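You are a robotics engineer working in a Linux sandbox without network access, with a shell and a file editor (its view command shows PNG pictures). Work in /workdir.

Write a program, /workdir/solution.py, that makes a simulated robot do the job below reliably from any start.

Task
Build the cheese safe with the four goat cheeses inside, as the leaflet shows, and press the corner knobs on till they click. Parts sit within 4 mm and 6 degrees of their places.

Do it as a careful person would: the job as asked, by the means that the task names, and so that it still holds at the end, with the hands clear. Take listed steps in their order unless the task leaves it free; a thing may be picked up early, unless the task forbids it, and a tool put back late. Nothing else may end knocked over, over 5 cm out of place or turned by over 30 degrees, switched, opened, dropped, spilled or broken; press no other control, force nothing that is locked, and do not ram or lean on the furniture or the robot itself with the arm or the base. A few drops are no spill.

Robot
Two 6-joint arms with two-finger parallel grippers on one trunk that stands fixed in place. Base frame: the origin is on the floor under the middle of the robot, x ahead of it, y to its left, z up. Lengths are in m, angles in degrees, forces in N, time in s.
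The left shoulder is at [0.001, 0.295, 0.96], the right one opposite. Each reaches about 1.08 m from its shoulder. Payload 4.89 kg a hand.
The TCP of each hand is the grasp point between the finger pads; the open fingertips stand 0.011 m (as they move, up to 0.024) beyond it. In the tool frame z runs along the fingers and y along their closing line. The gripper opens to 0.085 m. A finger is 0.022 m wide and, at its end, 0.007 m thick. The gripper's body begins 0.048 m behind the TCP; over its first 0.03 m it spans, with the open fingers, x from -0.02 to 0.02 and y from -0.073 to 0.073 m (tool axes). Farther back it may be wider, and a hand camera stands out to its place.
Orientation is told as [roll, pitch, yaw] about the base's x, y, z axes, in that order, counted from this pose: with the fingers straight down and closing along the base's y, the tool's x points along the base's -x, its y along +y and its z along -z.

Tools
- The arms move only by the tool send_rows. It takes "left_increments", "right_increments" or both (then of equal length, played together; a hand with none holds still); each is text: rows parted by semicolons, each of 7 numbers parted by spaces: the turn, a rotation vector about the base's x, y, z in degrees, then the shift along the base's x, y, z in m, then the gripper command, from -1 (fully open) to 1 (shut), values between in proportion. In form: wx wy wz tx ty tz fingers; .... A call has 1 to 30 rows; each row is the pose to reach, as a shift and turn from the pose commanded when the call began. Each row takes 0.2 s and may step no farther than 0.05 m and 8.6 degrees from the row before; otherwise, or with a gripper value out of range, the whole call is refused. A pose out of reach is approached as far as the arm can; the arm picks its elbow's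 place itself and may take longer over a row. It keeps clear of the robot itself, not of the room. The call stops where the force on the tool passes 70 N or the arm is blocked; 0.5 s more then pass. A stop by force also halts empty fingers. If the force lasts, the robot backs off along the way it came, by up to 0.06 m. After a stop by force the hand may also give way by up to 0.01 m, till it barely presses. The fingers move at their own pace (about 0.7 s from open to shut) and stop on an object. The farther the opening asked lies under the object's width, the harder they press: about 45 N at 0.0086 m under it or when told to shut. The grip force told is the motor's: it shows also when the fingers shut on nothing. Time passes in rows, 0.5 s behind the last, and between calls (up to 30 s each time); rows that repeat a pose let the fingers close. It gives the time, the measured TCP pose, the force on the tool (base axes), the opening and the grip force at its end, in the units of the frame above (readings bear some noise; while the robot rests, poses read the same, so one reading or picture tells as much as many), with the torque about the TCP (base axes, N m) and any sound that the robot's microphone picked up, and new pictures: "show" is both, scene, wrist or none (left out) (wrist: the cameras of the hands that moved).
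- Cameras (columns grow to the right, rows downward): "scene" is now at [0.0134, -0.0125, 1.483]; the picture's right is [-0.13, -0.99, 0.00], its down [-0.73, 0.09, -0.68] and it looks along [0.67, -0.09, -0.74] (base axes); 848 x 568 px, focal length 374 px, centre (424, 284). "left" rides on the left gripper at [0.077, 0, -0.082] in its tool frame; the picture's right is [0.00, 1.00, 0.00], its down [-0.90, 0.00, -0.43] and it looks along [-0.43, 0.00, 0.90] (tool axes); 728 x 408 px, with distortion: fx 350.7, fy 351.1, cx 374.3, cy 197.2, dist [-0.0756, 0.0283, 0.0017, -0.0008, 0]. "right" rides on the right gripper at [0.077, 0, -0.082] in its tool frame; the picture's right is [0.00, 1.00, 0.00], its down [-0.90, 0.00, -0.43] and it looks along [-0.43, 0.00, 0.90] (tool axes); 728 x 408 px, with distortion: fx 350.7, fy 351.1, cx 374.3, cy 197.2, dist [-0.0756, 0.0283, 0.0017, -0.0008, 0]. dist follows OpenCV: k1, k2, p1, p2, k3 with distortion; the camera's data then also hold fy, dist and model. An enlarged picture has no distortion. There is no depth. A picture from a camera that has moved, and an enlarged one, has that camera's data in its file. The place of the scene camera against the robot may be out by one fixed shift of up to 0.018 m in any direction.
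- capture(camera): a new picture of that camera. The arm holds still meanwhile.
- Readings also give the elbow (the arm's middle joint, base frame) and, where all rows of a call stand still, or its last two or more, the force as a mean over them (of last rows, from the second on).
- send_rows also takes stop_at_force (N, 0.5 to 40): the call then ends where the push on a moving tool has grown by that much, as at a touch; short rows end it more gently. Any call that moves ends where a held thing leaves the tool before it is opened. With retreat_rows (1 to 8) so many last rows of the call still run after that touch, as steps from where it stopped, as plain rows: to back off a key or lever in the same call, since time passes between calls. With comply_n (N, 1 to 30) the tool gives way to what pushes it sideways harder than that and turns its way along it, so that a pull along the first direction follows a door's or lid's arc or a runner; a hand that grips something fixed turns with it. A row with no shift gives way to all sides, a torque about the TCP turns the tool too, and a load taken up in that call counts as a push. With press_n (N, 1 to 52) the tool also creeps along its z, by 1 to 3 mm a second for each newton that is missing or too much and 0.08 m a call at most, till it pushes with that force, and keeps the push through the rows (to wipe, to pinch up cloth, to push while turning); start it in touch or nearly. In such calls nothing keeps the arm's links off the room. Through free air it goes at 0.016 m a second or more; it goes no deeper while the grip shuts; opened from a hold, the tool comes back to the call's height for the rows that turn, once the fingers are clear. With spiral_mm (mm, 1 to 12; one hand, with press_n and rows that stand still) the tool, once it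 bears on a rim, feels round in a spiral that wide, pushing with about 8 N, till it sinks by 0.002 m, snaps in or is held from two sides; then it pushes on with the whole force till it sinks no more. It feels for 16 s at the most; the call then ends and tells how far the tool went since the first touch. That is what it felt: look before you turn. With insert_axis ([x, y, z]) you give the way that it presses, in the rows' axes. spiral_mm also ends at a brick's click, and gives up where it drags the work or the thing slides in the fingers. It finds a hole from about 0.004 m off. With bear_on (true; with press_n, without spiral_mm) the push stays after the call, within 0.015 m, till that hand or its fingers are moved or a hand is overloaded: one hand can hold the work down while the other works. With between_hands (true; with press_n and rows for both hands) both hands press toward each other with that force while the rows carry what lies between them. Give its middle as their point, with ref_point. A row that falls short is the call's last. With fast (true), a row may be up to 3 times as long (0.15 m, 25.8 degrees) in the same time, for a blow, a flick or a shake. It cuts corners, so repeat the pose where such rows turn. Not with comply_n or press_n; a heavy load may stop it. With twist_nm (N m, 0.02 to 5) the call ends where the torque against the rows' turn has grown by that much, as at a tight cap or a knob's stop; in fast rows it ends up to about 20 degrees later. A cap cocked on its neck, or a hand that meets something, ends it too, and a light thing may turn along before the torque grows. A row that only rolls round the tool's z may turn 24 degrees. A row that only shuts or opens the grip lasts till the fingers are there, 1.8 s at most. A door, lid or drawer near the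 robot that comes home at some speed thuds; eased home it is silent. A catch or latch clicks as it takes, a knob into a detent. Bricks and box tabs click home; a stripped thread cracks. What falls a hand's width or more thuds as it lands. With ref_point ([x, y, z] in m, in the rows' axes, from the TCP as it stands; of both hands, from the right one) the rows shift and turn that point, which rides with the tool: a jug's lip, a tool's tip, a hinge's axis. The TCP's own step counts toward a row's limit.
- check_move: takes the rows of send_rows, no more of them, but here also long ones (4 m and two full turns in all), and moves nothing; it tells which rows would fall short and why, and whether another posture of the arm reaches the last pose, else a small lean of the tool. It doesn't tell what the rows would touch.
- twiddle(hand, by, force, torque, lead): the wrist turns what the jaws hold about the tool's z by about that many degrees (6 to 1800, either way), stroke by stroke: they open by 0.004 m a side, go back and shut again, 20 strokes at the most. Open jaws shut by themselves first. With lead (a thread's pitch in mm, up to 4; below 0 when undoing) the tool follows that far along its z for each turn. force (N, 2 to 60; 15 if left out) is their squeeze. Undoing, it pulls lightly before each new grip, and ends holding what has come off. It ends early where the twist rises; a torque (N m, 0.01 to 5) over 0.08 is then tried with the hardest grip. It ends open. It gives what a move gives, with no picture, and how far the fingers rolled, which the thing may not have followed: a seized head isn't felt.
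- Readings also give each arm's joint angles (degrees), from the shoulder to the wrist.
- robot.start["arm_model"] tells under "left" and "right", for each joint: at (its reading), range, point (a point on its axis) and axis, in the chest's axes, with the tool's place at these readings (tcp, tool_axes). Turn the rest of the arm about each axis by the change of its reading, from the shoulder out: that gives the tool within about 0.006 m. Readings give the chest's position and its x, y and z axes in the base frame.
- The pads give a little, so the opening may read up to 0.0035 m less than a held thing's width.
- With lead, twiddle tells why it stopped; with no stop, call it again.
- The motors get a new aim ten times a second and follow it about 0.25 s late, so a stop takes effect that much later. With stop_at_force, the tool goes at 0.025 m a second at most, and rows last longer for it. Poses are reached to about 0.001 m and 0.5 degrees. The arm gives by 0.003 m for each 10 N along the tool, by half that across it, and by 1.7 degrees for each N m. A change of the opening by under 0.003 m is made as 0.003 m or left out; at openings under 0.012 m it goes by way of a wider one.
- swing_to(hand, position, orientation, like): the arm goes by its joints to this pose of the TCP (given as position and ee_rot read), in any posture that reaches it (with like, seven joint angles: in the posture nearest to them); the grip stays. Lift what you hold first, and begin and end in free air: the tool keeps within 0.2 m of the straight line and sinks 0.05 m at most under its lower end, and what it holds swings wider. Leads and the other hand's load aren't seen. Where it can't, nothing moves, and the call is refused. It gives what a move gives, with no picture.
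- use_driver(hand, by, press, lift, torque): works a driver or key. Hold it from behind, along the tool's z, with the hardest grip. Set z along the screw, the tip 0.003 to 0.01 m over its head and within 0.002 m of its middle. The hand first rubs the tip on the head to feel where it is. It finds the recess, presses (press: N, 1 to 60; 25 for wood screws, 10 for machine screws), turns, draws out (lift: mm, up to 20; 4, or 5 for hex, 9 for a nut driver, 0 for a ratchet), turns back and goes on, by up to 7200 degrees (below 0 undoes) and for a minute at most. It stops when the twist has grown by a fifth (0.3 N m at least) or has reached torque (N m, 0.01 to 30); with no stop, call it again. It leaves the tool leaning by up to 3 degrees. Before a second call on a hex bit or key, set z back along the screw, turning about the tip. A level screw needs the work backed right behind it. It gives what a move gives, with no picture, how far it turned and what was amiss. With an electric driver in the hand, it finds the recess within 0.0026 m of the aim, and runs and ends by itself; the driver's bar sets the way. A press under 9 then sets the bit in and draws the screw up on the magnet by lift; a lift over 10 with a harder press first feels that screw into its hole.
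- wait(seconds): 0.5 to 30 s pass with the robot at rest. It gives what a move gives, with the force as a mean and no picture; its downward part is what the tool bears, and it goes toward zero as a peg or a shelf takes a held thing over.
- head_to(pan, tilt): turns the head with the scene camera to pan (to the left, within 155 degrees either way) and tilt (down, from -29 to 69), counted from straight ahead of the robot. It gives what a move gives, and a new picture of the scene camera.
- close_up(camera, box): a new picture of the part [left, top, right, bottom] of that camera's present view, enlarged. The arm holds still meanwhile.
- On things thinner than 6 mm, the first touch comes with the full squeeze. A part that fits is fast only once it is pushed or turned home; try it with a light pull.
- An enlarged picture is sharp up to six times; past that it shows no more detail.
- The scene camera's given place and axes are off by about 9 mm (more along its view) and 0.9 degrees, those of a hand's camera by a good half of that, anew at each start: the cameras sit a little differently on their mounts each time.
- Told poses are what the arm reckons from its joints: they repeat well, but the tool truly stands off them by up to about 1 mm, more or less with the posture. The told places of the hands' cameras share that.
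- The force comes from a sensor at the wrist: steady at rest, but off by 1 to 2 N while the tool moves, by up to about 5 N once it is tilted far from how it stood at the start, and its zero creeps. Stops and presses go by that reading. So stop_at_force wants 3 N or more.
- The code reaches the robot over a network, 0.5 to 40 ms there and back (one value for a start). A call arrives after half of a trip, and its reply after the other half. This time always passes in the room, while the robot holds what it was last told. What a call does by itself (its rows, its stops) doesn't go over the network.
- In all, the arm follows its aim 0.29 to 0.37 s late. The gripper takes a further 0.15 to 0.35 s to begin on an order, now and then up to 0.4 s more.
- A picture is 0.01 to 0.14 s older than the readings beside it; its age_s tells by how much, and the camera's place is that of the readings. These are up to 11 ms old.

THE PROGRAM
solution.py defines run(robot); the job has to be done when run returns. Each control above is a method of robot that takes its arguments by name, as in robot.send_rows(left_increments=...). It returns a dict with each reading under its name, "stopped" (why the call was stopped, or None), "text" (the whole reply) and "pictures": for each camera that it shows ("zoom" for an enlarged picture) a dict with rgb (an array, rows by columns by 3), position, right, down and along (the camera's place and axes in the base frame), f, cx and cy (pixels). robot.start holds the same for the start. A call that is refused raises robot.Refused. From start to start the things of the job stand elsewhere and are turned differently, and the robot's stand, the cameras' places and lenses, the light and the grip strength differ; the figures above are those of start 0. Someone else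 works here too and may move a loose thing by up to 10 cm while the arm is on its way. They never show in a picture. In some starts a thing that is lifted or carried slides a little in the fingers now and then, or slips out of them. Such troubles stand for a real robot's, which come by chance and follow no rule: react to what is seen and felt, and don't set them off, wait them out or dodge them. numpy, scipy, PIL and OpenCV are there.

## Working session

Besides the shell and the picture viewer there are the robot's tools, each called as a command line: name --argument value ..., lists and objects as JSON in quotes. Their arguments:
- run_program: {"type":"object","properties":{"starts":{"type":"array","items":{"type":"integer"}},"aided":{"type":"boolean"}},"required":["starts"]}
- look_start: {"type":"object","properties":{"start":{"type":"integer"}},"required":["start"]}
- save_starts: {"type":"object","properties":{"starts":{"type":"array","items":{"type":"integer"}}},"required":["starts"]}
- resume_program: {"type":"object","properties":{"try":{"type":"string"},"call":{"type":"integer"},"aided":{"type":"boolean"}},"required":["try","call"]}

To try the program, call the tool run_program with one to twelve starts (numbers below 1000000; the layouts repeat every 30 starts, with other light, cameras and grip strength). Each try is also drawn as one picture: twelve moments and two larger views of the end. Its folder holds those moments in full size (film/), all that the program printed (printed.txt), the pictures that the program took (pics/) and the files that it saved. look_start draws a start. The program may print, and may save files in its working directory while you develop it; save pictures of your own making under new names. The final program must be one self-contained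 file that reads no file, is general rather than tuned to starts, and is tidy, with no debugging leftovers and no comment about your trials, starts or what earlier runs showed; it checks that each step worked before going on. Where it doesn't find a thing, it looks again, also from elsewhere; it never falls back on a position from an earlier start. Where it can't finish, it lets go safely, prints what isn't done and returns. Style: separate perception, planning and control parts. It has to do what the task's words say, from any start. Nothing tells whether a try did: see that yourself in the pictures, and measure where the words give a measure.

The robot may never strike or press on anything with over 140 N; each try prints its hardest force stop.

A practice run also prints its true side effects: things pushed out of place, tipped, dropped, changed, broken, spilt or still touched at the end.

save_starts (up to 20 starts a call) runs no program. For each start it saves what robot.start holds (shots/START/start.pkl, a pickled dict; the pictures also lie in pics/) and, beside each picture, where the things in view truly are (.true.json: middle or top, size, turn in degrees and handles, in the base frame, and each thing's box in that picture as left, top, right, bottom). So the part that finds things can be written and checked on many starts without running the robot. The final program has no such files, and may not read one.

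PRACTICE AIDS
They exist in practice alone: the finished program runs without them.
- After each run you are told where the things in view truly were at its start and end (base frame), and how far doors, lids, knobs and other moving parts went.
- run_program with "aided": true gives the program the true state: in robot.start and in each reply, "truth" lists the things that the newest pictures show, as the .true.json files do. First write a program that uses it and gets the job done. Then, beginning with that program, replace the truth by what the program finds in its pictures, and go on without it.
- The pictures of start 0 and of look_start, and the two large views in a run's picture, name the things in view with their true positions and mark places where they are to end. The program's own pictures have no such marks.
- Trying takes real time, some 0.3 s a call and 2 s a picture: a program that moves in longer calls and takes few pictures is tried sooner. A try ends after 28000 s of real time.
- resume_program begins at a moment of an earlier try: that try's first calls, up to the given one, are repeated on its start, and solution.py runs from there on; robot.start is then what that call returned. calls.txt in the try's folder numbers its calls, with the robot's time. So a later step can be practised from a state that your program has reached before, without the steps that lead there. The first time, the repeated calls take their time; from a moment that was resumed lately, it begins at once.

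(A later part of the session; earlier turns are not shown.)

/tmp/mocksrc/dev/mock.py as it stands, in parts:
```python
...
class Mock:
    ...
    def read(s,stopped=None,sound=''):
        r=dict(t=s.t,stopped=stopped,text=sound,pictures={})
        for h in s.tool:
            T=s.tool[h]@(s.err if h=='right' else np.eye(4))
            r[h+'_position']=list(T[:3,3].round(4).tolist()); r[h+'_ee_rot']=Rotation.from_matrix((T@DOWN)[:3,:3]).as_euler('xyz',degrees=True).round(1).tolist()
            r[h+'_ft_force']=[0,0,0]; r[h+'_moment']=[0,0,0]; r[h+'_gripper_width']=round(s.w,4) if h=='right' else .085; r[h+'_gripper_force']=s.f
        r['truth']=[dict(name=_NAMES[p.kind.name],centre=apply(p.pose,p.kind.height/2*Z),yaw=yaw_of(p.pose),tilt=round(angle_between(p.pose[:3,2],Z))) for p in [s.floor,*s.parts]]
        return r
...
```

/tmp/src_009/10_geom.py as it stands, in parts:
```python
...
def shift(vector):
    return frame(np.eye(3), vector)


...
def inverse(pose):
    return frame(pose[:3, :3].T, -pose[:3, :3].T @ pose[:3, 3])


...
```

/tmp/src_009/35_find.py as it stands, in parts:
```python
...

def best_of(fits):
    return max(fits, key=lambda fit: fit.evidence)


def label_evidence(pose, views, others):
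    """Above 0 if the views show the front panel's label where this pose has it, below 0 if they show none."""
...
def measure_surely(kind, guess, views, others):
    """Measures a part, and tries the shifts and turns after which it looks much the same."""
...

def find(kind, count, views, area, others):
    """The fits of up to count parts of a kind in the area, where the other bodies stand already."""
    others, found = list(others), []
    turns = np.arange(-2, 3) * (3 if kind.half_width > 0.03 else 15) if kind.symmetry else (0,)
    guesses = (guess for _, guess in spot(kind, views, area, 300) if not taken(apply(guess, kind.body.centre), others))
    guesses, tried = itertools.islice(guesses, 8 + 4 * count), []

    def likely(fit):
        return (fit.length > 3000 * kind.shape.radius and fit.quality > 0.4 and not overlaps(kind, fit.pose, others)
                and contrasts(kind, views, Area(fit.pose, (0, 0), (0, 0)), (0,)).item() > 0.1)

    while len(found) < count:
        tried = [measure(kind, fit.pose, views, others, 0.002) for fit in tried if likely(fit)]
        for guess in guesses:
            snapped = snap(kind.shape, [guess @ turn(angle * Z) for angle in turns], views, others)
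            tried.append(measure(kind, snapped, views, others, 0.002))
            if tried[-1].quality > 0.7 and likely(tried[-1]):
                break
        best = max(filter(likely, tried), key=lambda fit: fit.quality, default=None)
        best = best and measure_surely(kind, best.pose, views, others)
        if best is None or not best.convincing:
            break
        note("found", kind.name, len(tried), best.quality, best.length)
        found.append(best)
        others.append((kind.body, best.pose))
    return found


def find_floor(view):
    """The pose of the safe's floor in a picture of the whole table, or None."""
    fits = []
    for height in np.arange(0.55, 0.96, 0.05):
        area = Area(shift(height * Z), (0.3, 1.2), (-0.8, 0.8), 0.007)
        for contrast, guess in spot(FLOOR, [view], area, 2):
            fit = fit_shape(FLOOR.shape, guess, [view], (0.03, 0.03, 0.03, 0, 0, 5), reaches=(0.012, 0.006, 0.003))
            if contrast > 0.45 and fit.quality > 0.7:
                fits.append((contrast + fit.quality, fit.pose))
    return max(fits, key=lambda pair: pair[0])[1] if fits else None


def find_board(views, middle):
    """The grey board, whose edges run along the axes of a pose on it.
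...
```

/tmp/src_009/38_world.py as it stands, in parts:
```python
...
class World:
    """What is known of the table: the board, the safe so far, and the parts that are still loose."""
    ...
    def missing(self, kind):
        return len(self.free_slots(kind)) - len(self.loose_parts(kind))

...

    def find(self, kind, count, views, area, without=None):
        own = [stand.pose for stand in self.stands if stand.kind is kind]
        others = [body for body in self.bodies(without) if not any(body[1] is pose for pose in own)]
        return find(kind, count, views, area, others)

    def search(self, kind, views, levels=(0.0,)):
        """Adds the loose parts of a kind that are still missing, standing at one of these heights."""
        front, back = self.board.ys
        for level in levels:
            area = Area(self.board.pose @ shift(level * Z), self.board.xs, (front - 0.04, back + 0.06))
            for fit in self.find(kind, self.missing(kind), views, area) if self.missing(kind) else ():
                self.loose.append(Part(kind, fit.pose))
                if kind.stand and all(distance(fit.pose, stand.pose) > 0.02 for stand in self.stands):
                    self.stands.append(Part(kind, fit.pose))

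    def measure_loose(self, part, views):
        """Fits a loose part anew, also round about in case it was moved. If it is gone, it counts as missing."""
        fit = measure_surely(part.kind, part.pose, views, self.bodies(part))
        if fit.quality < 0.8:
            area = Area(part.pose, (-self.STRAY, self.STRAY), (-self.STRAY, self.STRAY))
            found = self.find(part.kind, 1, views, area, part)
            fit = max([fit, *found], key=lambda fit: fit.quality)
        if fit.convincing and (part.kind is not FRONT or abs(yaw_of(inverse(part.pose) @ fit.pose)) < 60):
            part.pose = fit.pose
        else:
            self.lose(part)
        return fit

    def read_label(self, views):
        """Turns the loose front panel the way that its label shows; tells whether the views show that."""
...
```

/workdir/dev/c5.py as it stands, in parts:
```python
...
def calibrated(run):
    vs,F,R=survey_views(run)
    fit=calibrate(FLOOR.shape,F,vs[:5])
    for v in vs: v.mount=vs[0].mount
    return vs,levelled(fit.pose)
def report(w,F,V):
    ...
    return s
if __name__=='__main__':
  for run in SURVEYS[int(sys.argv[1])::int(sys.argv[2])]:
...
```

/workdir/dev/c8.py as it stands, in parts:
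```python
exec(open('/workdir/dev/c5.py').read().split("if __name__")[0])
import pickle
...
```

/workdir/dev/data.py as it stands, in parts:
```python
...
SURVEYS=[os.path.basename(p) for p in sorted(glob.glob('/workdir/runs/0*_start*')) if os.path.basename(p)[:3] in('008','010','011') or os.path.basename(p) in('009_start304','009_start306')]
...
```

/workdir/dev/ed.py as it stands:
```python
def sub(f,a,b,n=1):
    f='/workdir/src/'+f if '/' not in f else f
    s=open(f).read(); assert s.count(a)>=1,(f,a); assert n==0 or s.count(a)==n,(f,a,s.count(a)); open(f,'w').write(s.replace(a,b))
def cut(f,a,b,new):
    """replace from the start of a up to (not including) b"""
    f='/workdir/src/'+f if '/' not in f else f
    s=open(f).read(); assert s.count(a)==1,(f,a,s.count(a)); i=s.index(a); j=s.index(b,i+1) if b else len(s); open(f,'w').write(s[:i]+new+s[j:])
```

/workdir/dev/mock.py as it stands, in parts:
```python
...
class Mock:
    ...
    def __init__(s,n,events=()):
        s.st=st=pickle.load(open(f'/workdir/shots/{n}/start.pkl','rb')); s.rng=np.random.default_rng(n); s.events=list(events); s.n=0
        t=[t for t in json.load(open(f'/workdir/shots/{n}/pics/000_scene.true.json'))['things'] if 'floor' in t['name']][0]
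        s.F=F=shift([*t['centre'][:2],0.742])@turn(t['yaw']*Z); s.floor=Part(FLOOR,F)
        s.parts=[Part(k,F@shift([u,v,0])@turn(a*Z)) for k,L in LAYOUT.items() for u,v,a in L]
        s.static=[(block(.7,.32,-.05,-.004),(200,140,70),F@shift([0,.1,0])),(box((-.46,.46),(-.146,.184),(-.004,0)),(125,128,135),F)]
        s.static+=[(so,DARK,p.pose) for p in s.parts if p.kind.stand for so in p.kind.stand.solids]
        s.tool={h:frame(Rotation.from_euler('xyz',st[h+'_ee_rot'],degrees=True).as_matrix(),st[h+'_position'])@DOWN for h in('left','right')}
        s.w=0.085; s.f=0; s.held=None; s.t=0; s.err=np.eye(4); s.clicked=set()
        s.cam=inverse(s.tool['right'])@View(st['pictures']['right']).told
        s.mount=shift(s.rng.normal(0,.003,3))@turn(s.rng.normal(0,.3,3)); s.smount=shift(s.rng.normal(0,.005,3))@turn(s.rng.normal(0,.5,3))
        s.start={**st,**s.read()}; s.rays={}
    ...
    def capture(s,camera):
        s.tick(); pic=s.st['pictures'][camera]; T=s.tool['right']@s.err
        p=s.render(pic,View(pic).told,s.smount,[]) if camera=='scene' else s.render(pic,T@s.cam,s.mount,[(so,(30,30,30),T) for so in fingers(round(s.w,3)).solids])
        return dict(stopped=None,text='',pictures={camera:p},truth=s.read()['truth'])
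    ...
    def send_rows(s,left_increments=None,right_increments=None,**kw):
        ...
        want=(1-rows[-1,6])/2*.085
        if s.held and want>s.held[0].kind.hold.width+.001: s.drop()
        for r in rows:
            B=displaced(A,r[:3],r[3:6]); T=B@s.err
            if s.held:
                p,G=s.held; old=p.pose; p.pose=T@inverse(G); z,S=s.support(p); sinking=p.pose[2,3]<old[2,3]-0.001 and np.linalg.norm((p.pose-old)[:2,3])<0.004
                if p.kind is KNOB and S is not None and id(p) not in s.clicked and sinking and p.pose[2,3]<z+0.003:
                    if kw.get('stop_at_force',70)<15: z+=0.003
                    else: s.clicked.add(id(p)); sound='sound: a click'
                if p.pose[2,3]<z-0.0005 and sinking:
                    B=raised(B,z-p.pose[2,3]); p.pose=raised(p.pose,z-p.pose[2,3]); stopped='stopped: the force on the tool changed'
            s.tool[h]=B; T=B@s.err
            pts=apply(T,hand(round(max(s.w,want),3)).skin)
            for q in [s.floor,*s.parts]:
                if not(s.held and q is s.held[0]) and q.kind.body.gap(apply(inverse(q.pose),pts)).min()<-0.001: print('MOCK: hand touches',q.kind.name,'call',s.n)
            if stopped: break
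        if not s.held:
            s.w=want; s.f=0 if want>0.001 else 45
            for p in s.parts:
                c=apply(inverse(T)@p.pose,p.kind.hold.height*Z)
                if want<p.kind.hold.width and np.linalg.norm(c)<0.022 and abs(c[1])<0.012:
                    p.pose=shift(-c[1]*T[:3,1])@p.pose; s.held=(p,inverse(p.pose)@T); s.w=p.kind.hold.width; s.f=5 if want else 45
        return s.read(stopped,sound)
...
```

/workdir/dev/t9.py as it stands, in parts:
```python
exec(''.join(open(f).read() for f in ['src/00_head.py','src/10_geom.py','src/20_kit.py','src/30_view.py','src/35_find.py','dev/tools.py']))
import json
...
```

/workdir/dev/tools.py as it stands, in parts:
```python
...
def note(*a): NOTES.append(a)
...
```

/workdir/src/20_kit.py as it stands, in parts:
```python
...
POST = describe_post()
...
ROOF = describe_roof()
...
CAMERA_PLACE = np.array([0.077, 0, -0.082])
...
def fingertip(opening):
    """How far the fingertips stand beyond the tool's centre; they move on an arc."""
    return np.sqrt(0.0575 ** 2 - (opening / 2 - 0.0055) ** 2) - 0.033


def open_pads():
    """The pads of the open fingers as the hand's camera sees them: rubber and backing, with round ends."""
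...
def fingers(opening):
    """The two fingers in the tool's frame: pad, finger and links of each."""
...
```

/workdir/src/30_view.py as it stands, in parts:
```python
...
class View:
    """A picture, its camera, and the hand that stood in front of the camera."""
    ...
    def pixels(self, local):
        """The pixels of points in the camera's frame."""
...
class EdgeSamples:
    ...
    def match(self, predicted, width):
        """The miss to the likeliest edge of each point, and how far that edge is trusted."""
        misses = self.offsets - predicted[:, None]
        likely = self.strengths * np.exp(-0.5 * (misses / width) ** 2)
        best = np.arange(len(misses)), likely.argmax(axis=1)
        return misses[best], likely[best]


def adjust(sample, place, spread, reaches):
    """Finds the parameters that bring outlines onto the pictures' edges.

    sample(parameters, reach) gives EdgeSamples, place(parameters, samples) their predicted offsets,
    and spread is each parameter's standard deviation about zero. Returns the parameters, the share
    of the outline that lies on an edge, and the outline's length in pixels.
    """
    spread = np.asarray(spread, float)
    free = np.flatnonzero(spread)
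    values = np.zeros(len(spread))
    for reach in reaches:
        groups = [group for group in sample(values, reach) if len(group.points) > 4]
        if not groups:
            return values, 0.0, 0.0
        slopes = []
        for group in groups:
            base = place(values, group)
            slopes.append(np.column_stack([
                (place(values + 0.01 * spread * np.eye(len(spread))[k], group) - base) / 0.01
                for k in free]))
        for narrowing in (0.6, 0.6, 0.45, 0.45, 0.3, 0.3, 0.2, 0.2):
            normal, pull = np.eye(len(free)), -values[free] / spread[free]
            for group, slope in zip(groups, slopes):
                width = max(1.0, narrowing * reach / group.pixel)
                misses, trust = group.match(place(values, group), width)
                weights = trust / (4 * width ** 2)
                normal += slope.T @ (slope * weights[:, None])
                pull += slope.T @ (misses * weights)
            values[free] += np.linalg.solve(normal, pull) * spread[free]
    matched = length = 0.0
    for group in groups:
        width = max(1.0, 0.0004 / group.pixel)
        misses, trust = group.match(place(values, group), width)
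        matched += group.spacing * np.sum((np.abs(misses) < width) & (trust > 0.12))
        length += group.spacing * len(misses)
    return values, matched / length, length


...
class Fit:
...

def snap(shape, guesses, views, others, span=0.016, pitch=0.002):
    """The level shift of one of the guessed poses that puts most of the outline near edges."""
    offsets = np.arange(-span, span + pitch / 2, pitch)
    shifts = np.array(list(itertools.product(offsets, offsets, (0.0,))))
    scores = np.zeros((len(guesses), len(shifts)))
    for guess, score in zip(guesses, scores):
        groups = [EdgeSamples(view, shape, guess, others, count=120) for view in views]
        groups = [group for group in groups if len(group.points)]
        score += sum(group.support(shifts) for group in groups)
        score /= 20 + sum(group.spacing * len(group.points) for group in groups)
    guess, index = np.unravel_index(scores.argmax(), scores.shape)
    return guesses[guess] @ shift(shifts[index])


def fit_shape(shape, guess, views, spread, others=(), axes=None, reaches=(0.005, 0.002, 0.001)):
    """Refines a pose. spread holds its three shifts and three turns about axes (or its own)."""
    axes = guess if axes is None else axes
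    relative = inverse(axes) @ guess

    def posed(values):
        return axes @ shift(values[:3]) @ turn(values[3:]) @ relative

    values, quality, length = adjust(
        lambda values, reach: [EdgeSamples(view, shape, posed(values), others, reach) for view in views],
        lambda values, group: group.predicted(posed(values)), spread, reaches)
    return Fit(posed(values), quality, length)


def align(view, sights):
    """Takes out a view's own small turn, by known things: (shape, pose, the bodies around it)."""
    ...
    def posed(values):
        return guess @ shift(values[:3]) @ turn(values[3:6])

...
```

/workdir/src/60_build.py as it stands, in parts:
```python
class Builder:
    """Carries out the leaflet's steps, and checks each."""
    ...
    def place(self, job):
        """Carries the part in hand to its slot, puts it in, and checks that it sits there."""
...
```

```bash
cd /workdir; grep -E "heard|gap (knob|roof)|pressed|placed (knob|roof)|job (knob|roof)" runs/009_start30[56]/log.txt | sed -E 's/stopped in row.{60,100}//' | cut -c1-260; grep -A30 "job knob" runs/009_start306/log.txt | head -48 | cut -c1-250
```

```text
runs/009_start305/log.txt:  job roof 0 0 240 -40 46.9475
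runs/009_start305/log.txt:  gap roof (0, 0) 0.0009
runs/009_start305/log.txt: placed roof 0 q 0.95/1341 (-0.0 -0.1 0.3 mm; -0.0 0.0 -0.0) err(-0.6 -2.7 1.1; yaw -0.2 tilt 0)
runs/009_start305/log.txt:  job knob 0 0 255 0 0.9916
runs/009_start305/log.txt:   #163 344.3 send_rows n2 {'stop_at_force': 12} [0.7059, -0.2664, 0.9287] [0.0, -0.1, -149.2] F [0.4, -0.6, -1.4] M [0.1, -0.01, 0.01] w 0.0196 37.9 
runs/009_start305/log.txt:  gap knob (0, 0) -0.0009
runs/009_start305/log.txt:  pressed knob -0.0052 0
runs/009_start305/log.txt: placed knob 0 q 1.00/147 (0.0 0.3 -0.2 mm; -0.0 -0.0 -0.0) err(0.5 -2.2 1.7; yaw -1.2 tilt 0)
runs/009_start305/log.txt:  job knob 1 0 255 0 0.0304
runs/009_start305/log.txt:   #174 364.0 send_rows n2 {'stop_at_force': 12} [0.814, -0.371, 0.9285] [0.0, 0.2, -149.2] F [-0.2, -0.8, -0.8] M [0.12, -0.09, 0.01] w 0.0196 37.7 
runs/009_start305/log.txt:  gap knob (0, 0) -0.0008
runs/009_start305/log.txt:  pressed knob -0.0048 0
runs/009_start305/log.txt: placed knob 0 q 0.98/156 (-1.3 0.5 -0.1 mm; 0.0 0.0 -0.0) err(0.3 -2.3 1.9; yaw -1.1 tilt 0)
runs/009_start305/log.txt: placed knob 1 q 1.00/144 (-0.3 0.2 -0.2 mm; -0.0 0.0 0.0) err(150.3 -2.3 1.9; yaw -1.1 tilt 0)
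runs/009_start305/log.txt:  job knob 3 0 315 5 8.0479
runs/009_start305/log.txt:   #185 385.7 send_rows n2 {'stop_at_force': 12} [0.8115, -0.1581, 0.9295] [0.1, -5.2, -89.1] F [0.3, -0.8, -0.4] M [0.09, -0.09, 0.01] w 0.02 37.2 
runs/009_start305/log.txt:  gap knob (0, 0) -0.0
runs/009_start305/log.txt:  pressed knob -0.0045 0
runs/009_start305/log.txt: placed knob 0 q 0.00/0 (0.0 0.0 0.0 mm; -0.0 -0.0 -0.0) err(1.0 -1.9 0.4; yaw -0.3 tilt 0)
runs/009_start305/log.txt: placed knob 1 q 0.00/0 (0.0 0.0 0.0 mm; -0.0 -0.0 -0.0) err(151.0 -1.9 0.4; yaw -0.3 tilt 0)
runs/009_start305/log.txt: placed knob 3 q 1.00/96 (-0.3 0.3 -0.1 mm; -0.0 -0.0 -0.0) err(1.0 148.1 0.4; yaw -0.3 tilt 0)
runs/009_start305/log.txt:  job knob 2 0 15 5 8.0018
runs/009_start305/log.txt:  gap knob (0, 0) 0.0004
runs/009_start305/log.txt:   #197 409.8 send_rows n2 {'stop_at_force': 36} [0.9175, -0.2627, 0.9254] [0.2, -5.6, -29.3] F [0.6, -1.8, 29.2] M [0.02, 0.14, 0.07] w 0.0196 37.7  ['heard: snap']
runs/009_start305/log.txt:  pressed knob -0.0048 0
runs/009_start305/log.txt: placed knob 0 q 0.00/0 (0.0 0.0 0.0 mm; -0.0 -0.0 -0.0) err(0.7 -0.7 1.2; yaw -0.3 tilt 0)
runs/009_start305/log.txt: placed knob 1 q 0.82/198 (0.0 -0.6 -0.0 mm; -0.0 0.0 -0.0) err(150.7 -0.7 1.2; yaw -0.3 tilt 0)
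runs/009_start305/log.txt: placed knob 2 q 0.92/147 (-0.0 0.0 -0.7 mm; 0.0 -0.0 -0.0) err(150.7 149.3 1.2; yaw -0.3 tilt 0)
runs/009_start305/log.txt: placed knob 3 q 0.00/0 (0.0 0.0 0.0 mm; -0.0 -0.0 -0.0) err(0.7 149.3 1.2; yaw -0.3 tilt 0)
runs/009_start305/log.txt: placed knob 0 q 0.79/114 (-1.0 0.9 -0.0 mm; 0.0 0.0 -0.0) err(0.1 -1.3 1.2; yaw -0.2 tilt 0)
runs/009_start305/log.txt: placed knob 1 q 0.86/111 (0.2 0.4 -0.3 mm; 0.0 -0.0 -0.0) err(150.1 -1.3 1.2; yaw -0.2 tilt 0)
runs/009_start305/log.txt: placed knob 2 q 1.00/93 (0.1 0.8 -0.2 mm; 0.0 -0.0 0.0) err(150.1 148.7 1.2; yaw -0.2 tilt 0)
runs/009_start305/log.txt: placed knob 3 q 1.00/60 (-0.6 1.9 0.3 mm; -0.0 0.0 -0.0) err(0.1 148.7 1.2; yaw -0.2 tilt 0)
runs/009_start306/log.txt:  job roof 0 0 240 -40 46.9937
runs/009_start306/log.txt:  gap roof (0, 0) 0.001
runs/009_start306/log.txt:  pressed roof 0.0009 0
runs/009_start306/log.txt: placed roof 0 q 1.00/1324 (-0.1 -0.2 0.6 mm; -0.1 0.1 0.0) err(0.7 0.6 -1.3; yaw -0.2 tilt 0)
runs/009_start306/log.txt:  job knob 1 0 255 0 1.0277
runs/009_start306/log.txt:   #148 326.1 send_rows n2 {'stop_at_force': 12} [0.8129, -0.3677, 0.9252] [0.0, -0.3, -150.3] F [-0.6, 0.3, 0.5] M [0.05, 0.09, 0.01] w 0.0195 42.9 
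runs/009_start306/log.txt:  gap knob (0, 0) 0.0001
runs/009_start306/log.txt:  pressed knob -0.0008 0
runs/009_start306/log.txt: placed knob 1 q 1.00/138 (-0.2 0.0 -0.0 mm; -0.0 0.0 -0.0) err(270.2 31.0 157.6; yaw 0.7 tilt 0)
runs/009_start306/log.txt:  job knob 0 0 255 0 0.0824
runs/009_start306/log.txt:   #158 344.2 send_rows n2 {'stop_at_force': 12} [0.7079, -0.2604, 0.9251] [-0.1, -0.1, -150.4] F [0.4, 0.8, 0.6] M [-0.08, 0.06, -0.01] w 0.0195 42.8 
runs/009_start306/log.txt:  gap knob (0, 0) -0.0001
runs/009_start306/log.txt:  pressed knob -0.0011 0
runs/009_start306/log.txt: placed knob 0 q 1.00/141 (-0.6 0.3 -0.1 mm; -0.0 0.0 0.0) err(0.1 -0.8 -1.9; yaw -0.4 tilt 0)
runs/009_start306/log.txt: placed knob 1 q 0.97/180 (0.4 0.0 -0.2 mm; 0.0 -0.0 0.0) err(150.1 -0.8 -1.9; yaw -0.4 tilt 0)
runs/009_start306/log.txt:  job knob 3 0 315 5 8.0225
runs/009_start306/log.txt:   #168 363.5 send_rows n2 {'stop_at_force': 12} [0.8143, -0.1541, 0.926] [0.3, -5.1, -90.2] F [0.3, -0.1, 0.2] M [0.05, 0.03, 0.03] w 0.0199 43.2 
runs/009_start306/log.txt:  gap knob (0, 0) 0.0001
runs/009_start306/log.txt:  pressed knob -0.0012 0
runs/009_start306/log.txt: placed knob 0 q 0.00/0 (0.0 0.0 0.0 mm; 0.0 0.0 -0.0) err(-0.1 -1.2 -2.3; yaw -0.5 tilt 0)
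runs/009_start306/log.txt: placed knob 1 q 0.00/0 (0.0 0.0 0.0 mm; 0.0 0.0 -0.0) err(149.9 -1.2 -2.3; yaw -0.5 tilt 0)
runs/009_start306/log.txt: placed knob 3 q 1.00/87 (-0.3 0.1 0.0 mm; -0.0 -0.0 0.0) err(-0.1 148.8 -2.3; yaw -0.5 tilt 0)
runs/009_start306/log.txt:  job knob 2 0 15 5 7.9931
runs/009_start306/log.txt:   #179 386.4 send_rows n2 {'stop_at_force': 12} [0.9172, -0.261, 0.9268] [0.0, -5.6, -30.7] F [0.1, -0.2, -0.5] M [0.06, 0.06, 0.01] w 0.0195 43.2 
runs/009_start306/log.txt:  gap knob (0, 0) -0.0001
runs/009_start306/log.txt:  pressed knob -0.0021 0
runs/009_start306/log.txt: placed knob 0 q 0.00/0 (0.0 0.0 0.0 mm; 0.0 0.0 -0.0) err(1.3 -1.1 -2.4; yaw -0.5 tilt 0)
runs/009_start306/log.txt: placed knob 1 q 0.93/183 (0.0 -0.4 0.1 mm; 0.0 -0.0 -0.0) err(151.3 -1.1 -2.4; yaw -0.5 tilt 0)
runs/009_start306/log.txt: placed knob 2 q 1.00/141 (0.3 0.2 -0.3 mm; 0.0 -0.0 -0.0) err(151.3 148.9 -2.4; yaw -0.5 tilt 0)
runs/009_start306/log.txt: placed knob 3 q 0.00/0 (0.0 0.0 0.0 mm; 0.0 0.0 -0.0) err(1.3 148.9 -2.4; yaw -0.5 tilt 0)
runs/009_start306/log.txt: placed knob 0 q 0.97/111 (-0.9 0.6 -0.0 mm; 0.0 0.0 0.0) err(1.3 -1.8 -2.3; yaw -0.4 tilt 0)
runs/009_start306/log.txt: placed knob 1 q 0.95/66 (-0.3 0.3 -0.1 mm; -0.0 -0.0 0.0) err(151.3 -1.8 -2.3; yaw -0.4 tilt 0)
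runs/009_start306/log.txt: placed knob 2 q 1.00/90 (0.1 0.9 -0.0 mm; 0.0 -0.0 0.0) err(151.3 148.2 -2.3; yaw -0.4 tilt 0)
runs/009_start306/log.txt: placed knob 3 q 1.00/63 (-0.6 1.2 0.2 mm; -0.0 0.0 0.0) err(1.3 148.2 -2.3; yaw -0.4 tilt 0)
  job knob 1 0 255 0 1.0277
   #142 314.9 send_rows n11  [0.642, -0.1565, 0.8226] [0.0, -0.5, -150.7] F [0.8, 0.4, 0.9] M [-0.04, 0.11, 0.02] w 0.0382 0.0  
   #143 capture
  facings knob [62] False
 loose knob q 1.00/138 (0.1 1.0 -0.0 mm; 0.0 0.0 -0.0) err(0.0 59.7 -1.1; yaw 0.5 tilt 0)
   #144 317.9 send_rows n2 {'stop_at_force': 4} [0.6423, -0.1566, 0.7671] [0.1, -0.5, -150.7] F [0.4, 0.3, 1.1] M [-0.02, 0.05, 0.01] w 0.0382 0.1  
   #145 319.1 send_rows n1  [0.6423, -0.1567, 0.7672] [-0.3, -0.1, -150.2] F [0.3, -0.4, 1.1] M [0.07, 0.04, 0.01] w 0.0195 42.9  
   #146 323.8 send_rows n17  [0.8128, -0.3687, 0.9469] [0.1, -0.1, -150.3] F [0.4, -0.1, 0.8] M [0.03, 0.06, 0.0] w 0.0195 42.5  
   #147 capture
 held knob q 1.00/105 vs grip (0.1 -0.5 0.1 mm; -0.0 -0.0 -0.0) err(271.6 31.1 178.3; yaw 0.7 tilt 0)
 safe q 0.93/1440 err(-0.8 -1.0 -0.7; yaw 0.9 tilt 0) part vs seat (0.6 -0.5 21.8 mm; 0.1 -0.2 -0.2)
   #148 326.1 send_rows n2 {'stop_at_force': 12} [0.8129, -0.3677, 0.9252] [0.0, -0.3, -150.3] F [-0.6, 0.3, 0.5] M [0.05, 0.09, 0.01] w 0.0195 42.9 stopped in row 2 (right hand): the force on the tool changed by as much as was asked; the  ['heard: s
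  gap knob (0, 0) 0.0001
   #149 328.1 send_rows n2 {'stop_at_force': 36} [0.814, -0.3676, 0.9243] [0.1, 0.1, -150.3] F [0.0, 0.4, 3.8] M [0.08, 0.03, -0.02] w 0.0195 42.3 stopped in row 2 (right hand): the force on the tool changed by as much as was asked; the  
  pressed knob -0.0008 0
   #150 330.2 send_rows n4  [0.813, -0.3675, 0.9784] [0.1, 0.1, -150.3] F [0.6, 0.7, 0.5] M [-0.08, 0.08, 0.01] w 0.0382 0.0  
   #151 capture
 placed knob 1 q 1.00/138 (-0.2 0.0 -0.0 mm; -0.0 0.0 -0.0) err(270.2 31.0 157.6; yaw 0.7 tilt 0)
== call 151 t 330 cpu 43 built 15
  job knob 0 0 255 0 0.0824
   #152 334.1 send_rows n12  [0.598, -0.1992, 0.8219] [-0.1, -0.2, -150.3] F [0.4, 0.5, 0.9] M [-0.06, 0.05, 0.02] w 0.0382 0.1  
   #153 capture
  facings knob [62] False
 loose knob q 1.00/138 (0.3 0.8 -0.0 mm; 0.0 0.0 -0.0) err(0.0 -0.6 -1.1; yaw 0.5 tilt 0)
   #154 337.0 send_rows n2 {'stop_at_force': 4} [0.5998, -0.1982, 0.7672] [-0.1, -0.2, -150.3] F [0.6, 0.8, 1.1] M [-0.11, 0.08, 0.0] w 0.0382 0.0  
   #155 338.5 send_rows n1  [0.5998, -0.1982, 0.7671] [-0.1, -0.2, -150.3] F [0.3, 0.9, 1.0] M [-0.12, 0.03, 0.0] w 0.0195 42.7  
   #156 341.9 send_rows n13  [0.7068, -0.2615, 0.9459] [0.0, -0.2, -150.3] F [-0.1, 0.7, 0.3] M [-0.09, -0.02, 0.0] w 0.0195 42.8  
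   #157 capture
 held knob q 0.95/111 vs grip (0.2 -0.8 0.3 mm; 0.0 -0.0 -0.0) err(-0.3 -0.8 -2.1; yaw 0.7 tilt 0)
 safe q 0.99/886 err(-0.6 -1.1 -0.6; yaw 0.5 tilt 0) part vs seat (0.1 -1.6 20.7 mm; 0.2 -0.1 0.2)
   #158 344.2 send_rows n2 {'stop_at_force': 12} [0.7079, -0.2604, 0.9251] [-0.1, -0.1, -150.4] F [0.4, 0.8, 0.6] M [-0.08, 0.06, -0.01] w 0.0195 42.8 stopped in row 2 (right hand): the force on the tool changed by as much as was asked; the  ['heard:
  gap knob (0, 0) -0.0001
   #159 346.1 send_rows n2 {'stop_at_force': 36} [0.7085, -0.26, 0.9241] [0.1, 0.1, -150.5] F [-0.6, 0.1, 4.0] M [0.01, 0.04, -0.03] w 0.0195 43.0 stopped in row 2 (right hand): the force on the tool changed by as much as was asked; the  
  pressed knob -0.0011 0
   #160 348.0 send_rows n4  [0.7077, -0.2606, 0.9786] [0.1, -0.5, -150.5] F [-0.2, 0.2, 0.0] M [-0.01, -0.03, 0.0] w 0.0382 0.1  
   #161 capture
 placed knob 0 q 1.00/141 (-0.6 0.3 -0.1 mm; -0.0 0.0 0.0) err(0.1 -0.8 -1.9; yaw -0.4 tilt 0)
 placed knob 1 q 0.97/180 (0.4 0.0 -0.2 mm; 0.0 -0.0 0.0) err(150.1 -0.8 -1.9; yaw -0.4 tilt 0)
== call 161 t 348 cpu 44 built 16
  job knob 3 0 315 5 8.0225
   #162 352.6 send_rows n14  [0.6368, -0.231, 0.8225] [0.0, -5.2, -90.6] F [0.4, -0.2, 1.1] M [0.07, 0.04, 0.01] w 0.0382 0.1  
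   #163 capture
  facings knob [39] False
 loose knob q 0.83/141 (0.5 0.6 -0.0 mm; 0.0 0.0 -0.0) err(-65.5 -33.7 -160.3; yaw -0.5 tilt 0)
   #164 355.6 send_rows n2 {'stop_at_force': 4} [0.6378, -0.2359, 0.7682] [0.1, -5.2, -90.7] F [-0.1, -0.1, 0.8] M [0.06, -0.01, 0.01] w 0.0382 0.1  
   #165 356.8 send_rows n1  [0.6378, -0.2359, 0.7682] [0.1, -5.2, -90.7] F [-0.1, -0.1, 0.6] M [0.05, -0.01, 0.01] w 0.0199 42.6  
   #166 361.1 send_rows n16  [0.8134, -0.1552, 0.9482] [0.1, -5.1, -90.3] F [0.4, 0.4, 0.7] M [-0.03, 0.05, 0.02] w 0.0199 42.9  
   #167 capture
```

```bash
cd /workdir; ls /tmp/mock /tmp/mock/3 2>/dev/null; grep -n -E "knob" /tmp/mock/3/log.txt | tail -40 | cut -c1-200; cat runs/009_start306/printed.txt | tail -5; ls runs/009_start306
```

```text
/tmp/mock:
1
10
11
12
13
14
15
16
17
18
19
2
20
21
22
23
24
25
26
27
28
29
3
4
5
6
7
8
9
log.txt
rec.pkl

/tmp/mock/3:
log.txt
482:  facings knob [66] False
483: loose knob q 1.00/147 (0.0 0.1 0.0 mm; 0.0 0.0 -0.0) err(0.1 0.2 1.9; yaw -0.0 tilt 0)
484:  job knob 2 0 0 5 5.2723
487:  facings knob [66] False
488: loose knob q 1.00/147 (0.0 -0.0 -0.0 mm; 0.0 0.0 0.0) err(0.2 0.2 1.9; yaw -0.0 tilt 0)
493:  facings knob [66] False
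494: loose knob q 1.00/147 (0.0 -0.0 -0.0 mm; 0.0 0.0 -0.0) err(0.2 0.1 1.9; yaw -0.0 tilt 0)
495:  job knob 2 0 0 5 5.2721
498:  facings knob [66] False
499: loose knob q 1.00/147 (-0.0 0.0 0.0 mm; 0.0 0.0 -0.0) err(0.1 0.2 1.9; yaw -0.0 tilt 0)
504:  facings knob [66] False
505: loose knob q 1.00/147 (-0.0 -0.0 0.0 mm; 0.0 0.0 -0.0) err(0.2 0.1 1.9; yaw -0.0 tilt 0)
506:  job knob 2 0 0 5 5.2731
509:  facings knob [66] False
510: loose knob q 1.00/147 (-0.0 0.0 0.0 mm; 0.0 0.0 -0.0) err(0.1 0.2 1.9; yaw -0.0 tilt 0)
515:  facings knob [66] False
516: loose knob q 1.00/147 (-0.0 0.0 -0.0 mm; 0.0 0.0 0.0) err(0.1 0.1 1.9; yaw -0.0 tilt 0)
517:  mishap no knob could be taken
520: placed knob 0 q 1.00/72 (0.0 -0.1 0.0 mm; 0.0 -0.0 0.0) err(-0.0 0.4 1.9; yaw 0.2 tilt 0)
521: placed knob 1 q 0.96/72 (-0.1 -0.1 -0.0 mm; 0.0 -0.0 -0.0) err(-0.0 0.3 1.9; yaw 0.1 tilt 0)
522: placed knob 3 q 1.00/63 (-0.0 -0.0 -0.0 mm; -0.0 0.0 0.0) err(0.0 0.4 1.7; yaw -0.3 tilt 0)
524:  job knob 2 0 30 5 6.508
527:  facings knob [66] False
528: loose knob q 1.00/147 (-0.1 0.0 -0.0 mm; 0.0 0.0 -0.0) err(0.1 0.2 1.9; yaw -0.0 tilt 0)
533:  facings knob [66] False
534: loose knob q 1.00/147 (-0.1 0.0 -0.0 mm; 0.0 0.0 0.0) err(0.1 0.2 1.9; yaw -0.0 tilt 0)
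535:  job knob 2 0 30 5 5.0101
538:  facings knob [66] False
539: loose knob q 1.00/147 (0.0 0.0 -0.0 mm; 0.0 0.0 0.0) err(0.1 0.2 1.8; yaw -0.0 tilt 0)
544: held knob q 1.00/132 vs grip (0.1 0.2 -0.0 mm; 0.0 -0.0 -0.0) err(0.2 0.3 1.8; yaw -0.1 tilt 0)
547:  gap knob (0, 0) 0.0029
549:  pressed knob -0.0001 1
552: placed knob 0 q 0.00/0 (0.0 0.0 0.0 mm; 0.0 -0.0 0.0) err(0.0 0.2 1.9; yaw 0.3 tilt 0)
553: placed knob 1 q 1.00/105 (-0.0 -0.0 0.1 mm; -0.0 0.0 -0.0) err(0.0 0.2 1.9; yaw 0.1 tilt 0)
554: placed knob 2 q 1.00/93 (-0.1 -0.0 0.0 mm; 0.0 0.0 0.0) err(0.0 0.2 1.9; yaw -0.0 tilt 0)
555: placed knob 3 q 0.00/0 (0.0 0.0 0.0 mm; 0.0 -0.0 0.0) err(0.0 0.2 1.9; yaw -0.3 tilt 0)
558: placed knob 0 q 1.00/72 (0.0 -0.1 -0.0 mm; 0.0 -0.0 -0.0) err(-0.0 0.4 1.9; yaw 0.2 tilt 0)
559: placed knob 1 q 0.96/69 (-0.2 -0.1 -0.0 mm; 0.0 -0.0 -0.0) err(-0.0 0.3 1.9; yaw 0.1 tilt 0)
560: placed knob 2 q 1.00/57 (-0.1 -0.1 -0.0 mm; 0.0 0.0 -0.0) err(0.1 0.3 1.7; yaw -0.1 tilt 0)
561: placed knob 3 q 1.00/63 (-0.0 -0.1 -0.0 mm; 0.0 0.0 -0.0) err(0.1 0.4 1.7; yaw -0.3 tilt 0)
mount (-2.7 -0.3 -8.7 mm; -0.5 0.0 -0.0) q 0.88 floor [ 0.8128 -0.2624  0.7402] err(-1.1 0.5 -1.8; yaw 90.5 tilt 0)
found {'rack': 1, 'chees': 4, 'post': 4, 'gauze': 3, 'front': 1, 'roof': 1, 'knob': 4}
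The cheese safe is built.
end: calls 185 t 393.9 cpu 49
calls.txt
film
film.png
log.txt
pics
printed.txt
rec.pkl
solution.py
```

```bash
cd /workdir; for r in runs/00[789]*; do echo $r $(grep -c " held " $r/log.txt); grep -E " held | loose " $r/log.txt | python3 -c "
import sys,re
for l in sys.stdin:
    m=re.search(r'\(([-\d. ]+) mm; ([-\d. ]+)\)',l)
    v=[abs(float(x)) for x in m.group(1).split()]; a=[abs(float(x)) for x in m.group(2).split()]
    if max(v)>2 or max(a)>1.5: print('   ',l.strip()[:150])
"; done
```

```text
runs/007_start0
runs/008_start201 3
runs/008_start202 5
runs/008_start203 26
    loose rack q 0.86/4709 (-0.2 2.4 -0.2 mm; 0.0 0.0 0.0) err(-0.4 -0.8 1.8; yaw 0.2 tilt 0)
    loose cheese q 0.85/330 (-2.1 1.6 0.6 mm; 0.0 0.0 -0.0) err(-2.1 -0.2 0.4; yaw 0.2 tilt 0)
    loose cheese q 0.94/315 (0.1 2.4 0.8 mm; 0.0 0.0 -0.0) err(-0.2 -0.1 0.3; yaw 0.2 tilt 0)
runs/009_start304 11
    held post q 0.70/662 vs grip (8.5 -0.5 -8.0 mm; -0.4 -3.2 0.1) err(2.0 0.8 -2.6; yaw 0.5 tilt 1)
    held post q 0.86/680 vs grip (-6.5 -0.2 0.2 mm; -0.2 3.4 0.1) err(0.2 0.4 -3.0; yaw 0.5 tilt 3)
    loose post q 0.14/423 (1.0 -1.1 0.1 mm; 0.0 0.0 -84.9) err(-34.2 -7.6 -4.1; yaw -75.7 tilt 4)
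    loose post q 0.06/480 (-0.2 1.4 -0.0 mm; 0.0 0.0 -5.0) err(-17.7 94.7 -4.2; yaw 5.0 tilt 4)
    loose post q 0.07/375 (0.3 -0.3 0.0 mm; 0.0 0.0 -88.6) err(-152.1 60.3 -14.9; yaw -3.7 tilt 0)
    loose post q 0.66/444 (7.9 54.4 -0.0 mm; 0.0 0.0 -0.3) err(0.1 -3.2 -4.9; yaw -1.6 tilt 4)
    loose post q 0.76/417 (0.2 -0.8 -0.1 mm; 0.0 0.0 1.6) err(0.1 -4.0 -5.1; yaw -0.0 tilt 4)
    held post q 0.80/513 vs grip (-0.1 12.0 0.8 mm; 5.2 -0.1 0.1) err(-0.1 1.1 -4.8; yaw -0.6 tilt 4)
    held post q 0.88/517 vs grip (-0.0 -4.6 -2.4 mm; -2.8 -0.0 0.0) err(-0.3 1.3 -6.4; yaw -0.5 tilt 1)
runs/009_start305 24
runs/009_start306 18grep: runs/007_start0/log.txt: No such file or directory
grep: runs/007_start0/log.txt: No such file or directory
Traceback (most recent call last):
  File "<string>", line 5, in <module>
    v=[abs(float(x)) for x in m.group(1).split()]; a=[abs(float(x)) for x in m.group(2).split()]
                              ^^^^^^^
AttributeError: 'NoneType' object has no attribute 'group'
Traceback (most recent call last):
  File "<string>", line 5, in <module>
    v=[abs(float(x)) for x in m.group(1).split()]; a=[abs(float(x)) for x in m.group(2).split()]
                              ^^^^^^^
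AttributeError: 'NoneType' object has no attribute 'group'
```

```bash
cd /workdir; python - <<'EOF'
exec(open('/workdir/dev/ed.py').read())
# --- Fit with per-view support
sub('30_view.py','''    and spread is each parameter's standard deviation about zero. Returns the parameters, the share
    of the outline that lies on an edge, and the outline's length in pixels.
''','''    and spread is each parameter's standard deviation about zero. Returns the parameters, and for
    each view the pixels of outline that lie on an edge and those that show at all.
''')
sub('30_view.py','return values, 0.0, 0.0','return values, np.zeros(0), np.zeros(0)')
cut('30_view.py','    matched = length = 0.0','def snap(','''    matched = []
    for group in groups:
        width = max(1.0, 0.0004 / group.pixel)
        misses, trust = group.match(place(values, group), width)
        matched.append(group.spacing * np.sum((np.abs(misses) < width) & (trust > 0.12)))
    return values, np.array(matched), np.array([group.spacing * len(group.points) for group in groups])


@dataclass(eq=False)
class Fit:
    pose: np.ndarray
    matched: np.ndarray  # for each view, the pixels of outline that lie on edges
    shown: np.ndarray    # and all that it shows

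    @property
    def length(self):
        return self.shown.sum()

    @property
    def quality(self):
        return self.matched.sum() / max(self.length, 1)

    @property
    def convincing(self):
        return self.quality > 0.6 and self.length > 40

    @property
    def evidence(self):
        return self.length * (self.quality - 0.55)

    def witnesses(self, length):
        """How many views show at least that much of the outline, and bear it out."""
        return np.sum((self.shown > length) & (self.matched > 0.55 * self.shown))


def best_of(fits):
    return max(fits, key=lambda fit: fit.evidence)


''')
sub('35_find.py','''def best_of(fits):
    return max(fits, key=lambda fit: fit.evidence)


''','')
sub('30_view.py','values, quality, length = adjust(','values, *support = adjust(',2)
sub('30_view.py','return Fit(posed(values), quality, length)','return Fit(posed(values), *support)',2)
sub('35_find.py','''def find(kind, count, views, area, others):
    """The fits of up to count parts of a kind in the area, where the other bodies stand already."""''',
'''def find(kind, count, views, area, others, witnesses):
    """The fits of up to count parts of a kind in the area, each borne out by that many views."""''')
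cut('35_find.py','''        best = max(filter(likely, tried)''','def find_floor','''        best = max(filter(likely, tried), key=lambda fit: fit.quality, default=None)
        tried = [fit for fit in tried if fit is not best]
        best = best and measure_surely(kind, best.pose, views, others)
        if best is None or not best.convincing:
            break
        note("found", kind.name, len(tried), best.quality, best.length, best.witnesses(2000 * kind.shape.radius))
        if best.witnesses(2000 * kind.shape.radius) >= witnesses:
            found.append(best)
            others.append((kind.body, best.pose))
    return found


''')
sub('38_world.py','''    def find(self, kind, count, views, area, without=None):
''','''    def find(self, kind, count, views, area, witnesses, without=None):
''')
sub('38_world.py','return find(kind, count, views, area, others)','return find(kind, count, views, area, others, witnesses)')
sub('38_world.py','self.find(kind, self.missing(kind), views, area) if','self.find(kind, self.missing(kind), views, area, 2) if')
sub('38_world.py','self.find(part.kind, 1, views, area, part)','self.find(part.kind, 1, views, area, 1, part)')
# take_stock: symmetric seats
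sub('/workdir/dev/mock.py',"sound='sound: a click'","sound='heard: snap'")
sub('/workdir/dev/mock.py',"np.linalg.norm(c)<0.022","np.linalg.norm(c)<0.027")
sub('/workdir/dev/mock.py',"s.f=5 if want else 45","s.f=6 if want else 45")
sub('/workdir/dev/mock.py',"for so in fingers(round(s.w,3)).solids])","for so in fingers(round(s.w,3)).solids[1:3]+fingers(round(s.w,3)).solids[4:]]+[(so,(30,30,30) if i%2==0 else (130,130,130),T@shift((0,np.sign(so.centre[1])*(s.w-.085)/2,fingertip(s.w)-fingertip(.085)))) for i,so in enumerate(open_pads().solids)])")
sub('/workdir/dev/mock.py',"s.cam=inverse(s.tool['right'])@View(st['pictures']['right']).told","s.cam=inverse(s.tool['right'])@View(st['pictures']['right']).told; s.cam[:3,3]=CAMERA_PLACE")
EOF
cat > dev/c13.py <<'EOF'
exec(open('/workdir/dev/c5.py').read().split("if __name__")[0])
for run in SURVEYS[int(sys.argv[1])::int(sys.argv[2])]:
    vs,F=calibrated(run); V=[vs[i] for i in eval(sys.argv[3]) if i<len(vs)]; t0=time.time(); w=World(find_board(V,F))
    if len(vs)<9: continue
    for kind in Builder.SEARCH_ORDER:
        if kind in (ROOF,POST): w.align(V)
        w.search(kind,V)
    print(run,'%.1fs'%(time.time()-t0),w.read_label(V),report(w,F,V),flush=True)
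EOF
export OMP_NUM_THREADS=1 OPENBLAS_NUM_THREADS=1; for s in "[0,1,2,3,4,5,8]" "[0,1,2,3,4,8]"; do (python dev/c13.py 0 2 $s > /tmp/a0.txt & python dev/c13.py 1 2 $s > /tmp/a1.txt; wait); sort /tmp/a0.txt /tmp/a1.txt; echo; done
```

```text
010_start305 7.7s True  roof 0.88 rack 0.83 chees 0.87 0.95 0.92 0.92 front 0.80 gauze 0.75 0.90 0.74 post 0.77 0.74 0.85 0.78 knob 0.81 0.84 0.86 0.80
010_start307 7.3s True  roof 0.96 rack 0.78 chees 0.92 0.96 0.96 0.95 front 0.90 gauze 0.88 0.90 0.88 post 0.84 0.89 0.84 0.84 knob 0.99 0.99 0.95 0.94
010_start308 7.3s True  roof 0.85 rack 0.82 chees 0.91 0.86 0.92 0.95 front 0.88 gauze 0.84 0.92 0.84 post 0.87 0.91 0.89 0.89 knob 1.00 1.00 0.98 0.98
011_start310 6.7s True  roof 0.91 rack 0.81 chees 0.96 0.90 0.91 0.92 front 0.92 gauze 0.91 0.86 0.86 post 0.89 0.92 0.90 0.90 knob 1.00 1.00 0.96 1.00
011_start311 9.4s True  roof 0.91 rack 0.81 chees 0.87 0.93 0.93 0.89 front 0.84 gauze 0.77 0.76 0.74 post 0.76 0.83 0.77 0.77 knob 0.99 0.93 1.00 0.87
011_start312 7.2s True  roof 0.92 rack 0.81 chees 0.97 0.90 0.90 0.95 front 0.87 gauze 0.84 0.89 0.81 post 0.84 0.85 0.84 0.88 knob 1.00 1.00 1.00 0.93
011_start313 7.5s True  roof 0.82 rack 0.86 chees 0.89 0.89 0.88 0.88 front 0.84 gauze 0.84 0.80 0.70 post 0.77 0.81 0.83 0.82 knob 0.96 0.97 0.98 0.97
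011_start314 7.7s True  roof 0.89 rack 0.84 chees 0.84 0.88 0.90 0.92 front 0.89 gauze 0.88 0.76 0.81 post 0.75 0.81 0.81 0.87 knob 0.91 0.96 0.89 0.95
011_start315 7.4s True  roof 0.88 rack 0.82 chees 0.95 0.91 0.84 0.89 front 0.89 gauze 0.88 0.84 0.82 post 0.83 0.89 0.85 0.90 knob 1.00 1.00 1.00 0.97
011_start316 7.2s True  roof 0.93 rack 0.79 chees 0.97 0.94 0.97 0.91 front 0.90 gauze 0.88 0.91 0.94 post 0.87 0.83 0.82 0.76 knob 0.96 0.98 1.00 0.91
011_start317 7.4s True  roof 0.91 rack 0.83 chees 0.93 0.96 0.93 0.92 front 0.88 gauze 0.84 0.83 0.82 post 0.88 0.81 0.88 0.84 knob 0.99 1.00 1.00 0.94
011_start318 7.2s True  roof 0.92 rack 0.83 chees 0.88 0.92 0.92 0.88 front 0.89 gauze 0.83 0.90 0.81 post 0.85 0.84 0.86 0.82 knob 1.00 1.00 1.00 1.00
011_start319 7.5s True  roof 0.90 rack 0.82 chees 0.93 0.89 0.96 0.87 front 0.90 gauze 0.85 0.82 0.85 post 0.90 0.87 0.83 0.88 knob 1.00 1.00 1.00 1.00
011_start320 8.8s True  roof 0.87 rack 0.86 chees 0.87 0.88 0.79 0.89 front 0.79 gauze 0.85 0.79 0.71 post 0.85 0.79 0.77 0.82 knob 0.93 0.97 0.95 0.98
011_start321 7.4s True  roof 0.92 rack 0.80 chees 0.87 0.90 0.90 0.83 front 0.87 gauze 0.76 0.83 0.74 post 0.86 0.80 0.78 0.79 knob 1.00 1.00 1.00 0.90

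010_start305 6.4s True  roof 0.88 rack 0.86 chees 0.86 0.95 0.92 0.91 front 0.80 gauze 0.74 0.79 0.88 post 0.77 0.74 0.85 0.78 knob 0.89 0.82 0.86 0.86
010_start307 6.5s True  roof 0.96 rack 0.81 chees 0.93 0.95 0.96 0.95 front 0.89 gauze 0.88 0.86 0.91 post 0.84 0.90 0.84 0.84 knob 0.98 0.98 0.94 0.95
010_start308 6.3s True  roof 0.85 rack 0.85 chees 0.84 0.91 0.90 0.95 front 0.85 gauze 0.92 0.83 0.92 post 0.87 0.91 0.89 0.89 knob 1.00 0.98 1.00 0.98
011_start310 6.1s True  roof 0.91 rack 0.84 chees 0.89 0.96 0.91 0.90 front 0.91 gauze 0.86 0.90 0.81 post 0.89 0.92 0.90 0.90 knob 1.00 1.00 1.00 0.96
011_start311 6.0s True  roof 0.91 rack 0.85 chees 0.85 0.90 0.87 0.92 front 0.86 gauze 0.77 0.80 0.73 post 0.76 0.84 0.77 0.77 knob 1.00 1.00 0.90 1.00
011_start312 6.0s True  roof 0.92 rack 0.85 chees 0.97 0.89 0.91 0.95 front 0.86 gauze 0.78 0.88 0.80 post 0.86 0.85 0.84 0.89 knob 1.00 1.00 0.97 1.00
011_start313 5.8s True  roof 0.82 rack 0.88 chees 0.91 0.91 0.90 0.87 front 0.84 gauze 0.76 0.77 0.87 post 0.77 0.83 0.83 0.82 knob 0.96 0.98 1.00 0.97
011_start314 6.0s True  roof 0.90 rack 0.90 chees 0.87 0.80 0.89 0.91 front 0.88 gauze 0.76 0.81 0.90 post 0.75 0.81 0.82 0.87 knob 0.91 0.89 0.97 0.95
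011_start315 6.1s True  roof 0.88 rack 0.87 chees 0.94 0.95 0.88 0.84 front 0.89 gauze 0.79 0.87 0.82 post 0.84 0.89 0.85 0.89 knob 1.00 1.00 1.00 0.97
011_start316 7.2s True  roof 0.93 rack 0.78 chees 0.90 0.94 0.97 0.97 front 0.89 gauze 0.90 0.90 MISSING post 0.88 0.83 0.82 0.76 knob 0.97 0.99 0.91 1.00
011_start317 5.8s True  roof 0.91 rack 0.86 chees 0.95 0.94 0.91 0.93 front 0.89 gauze 0.84 0.86 0.76 post 0.88 0.81 0.88 0.84 knob 0.99 1.00 0.95 1.00
011_start318 6.1s True  roof 0.92 rack 0.88 chees 0.91 0.88 0.90 0.86 front 0.89 gauze 0.79 0.89 0.84 post 0.85 0.84 0.86 0.83 knob 1.00 1.00 1.00 1.00
011_start319 5.9s True  roof 0.90 rack 0.86 chees 0.88 0.92 0.83 0.96 front 0.91 gauze 0.86 0.83 0.78 post 0.92 0.87 0.83 0.89 knob 1.00 1.00 1.00 1.00
011_start320 6.8s True  roof 0.88 rack 0.90 chees 0.86 0.87 0.88 0.76 front 0.78 gauze 0.87 0.81 0.68 post 0.85 0.79 0.78 0.82 knob 1.00 0.93 0.98 0.96
011_start321 6.8s True  roof 0.92 rack 0.84 chees 0.91 0.87 0.81 0.90 front 0.87 gauze 0.78 0.69 MISSING post 0.86 0.80 0.78 0.79 knob 1.00 1.00 1.00 0.92
```

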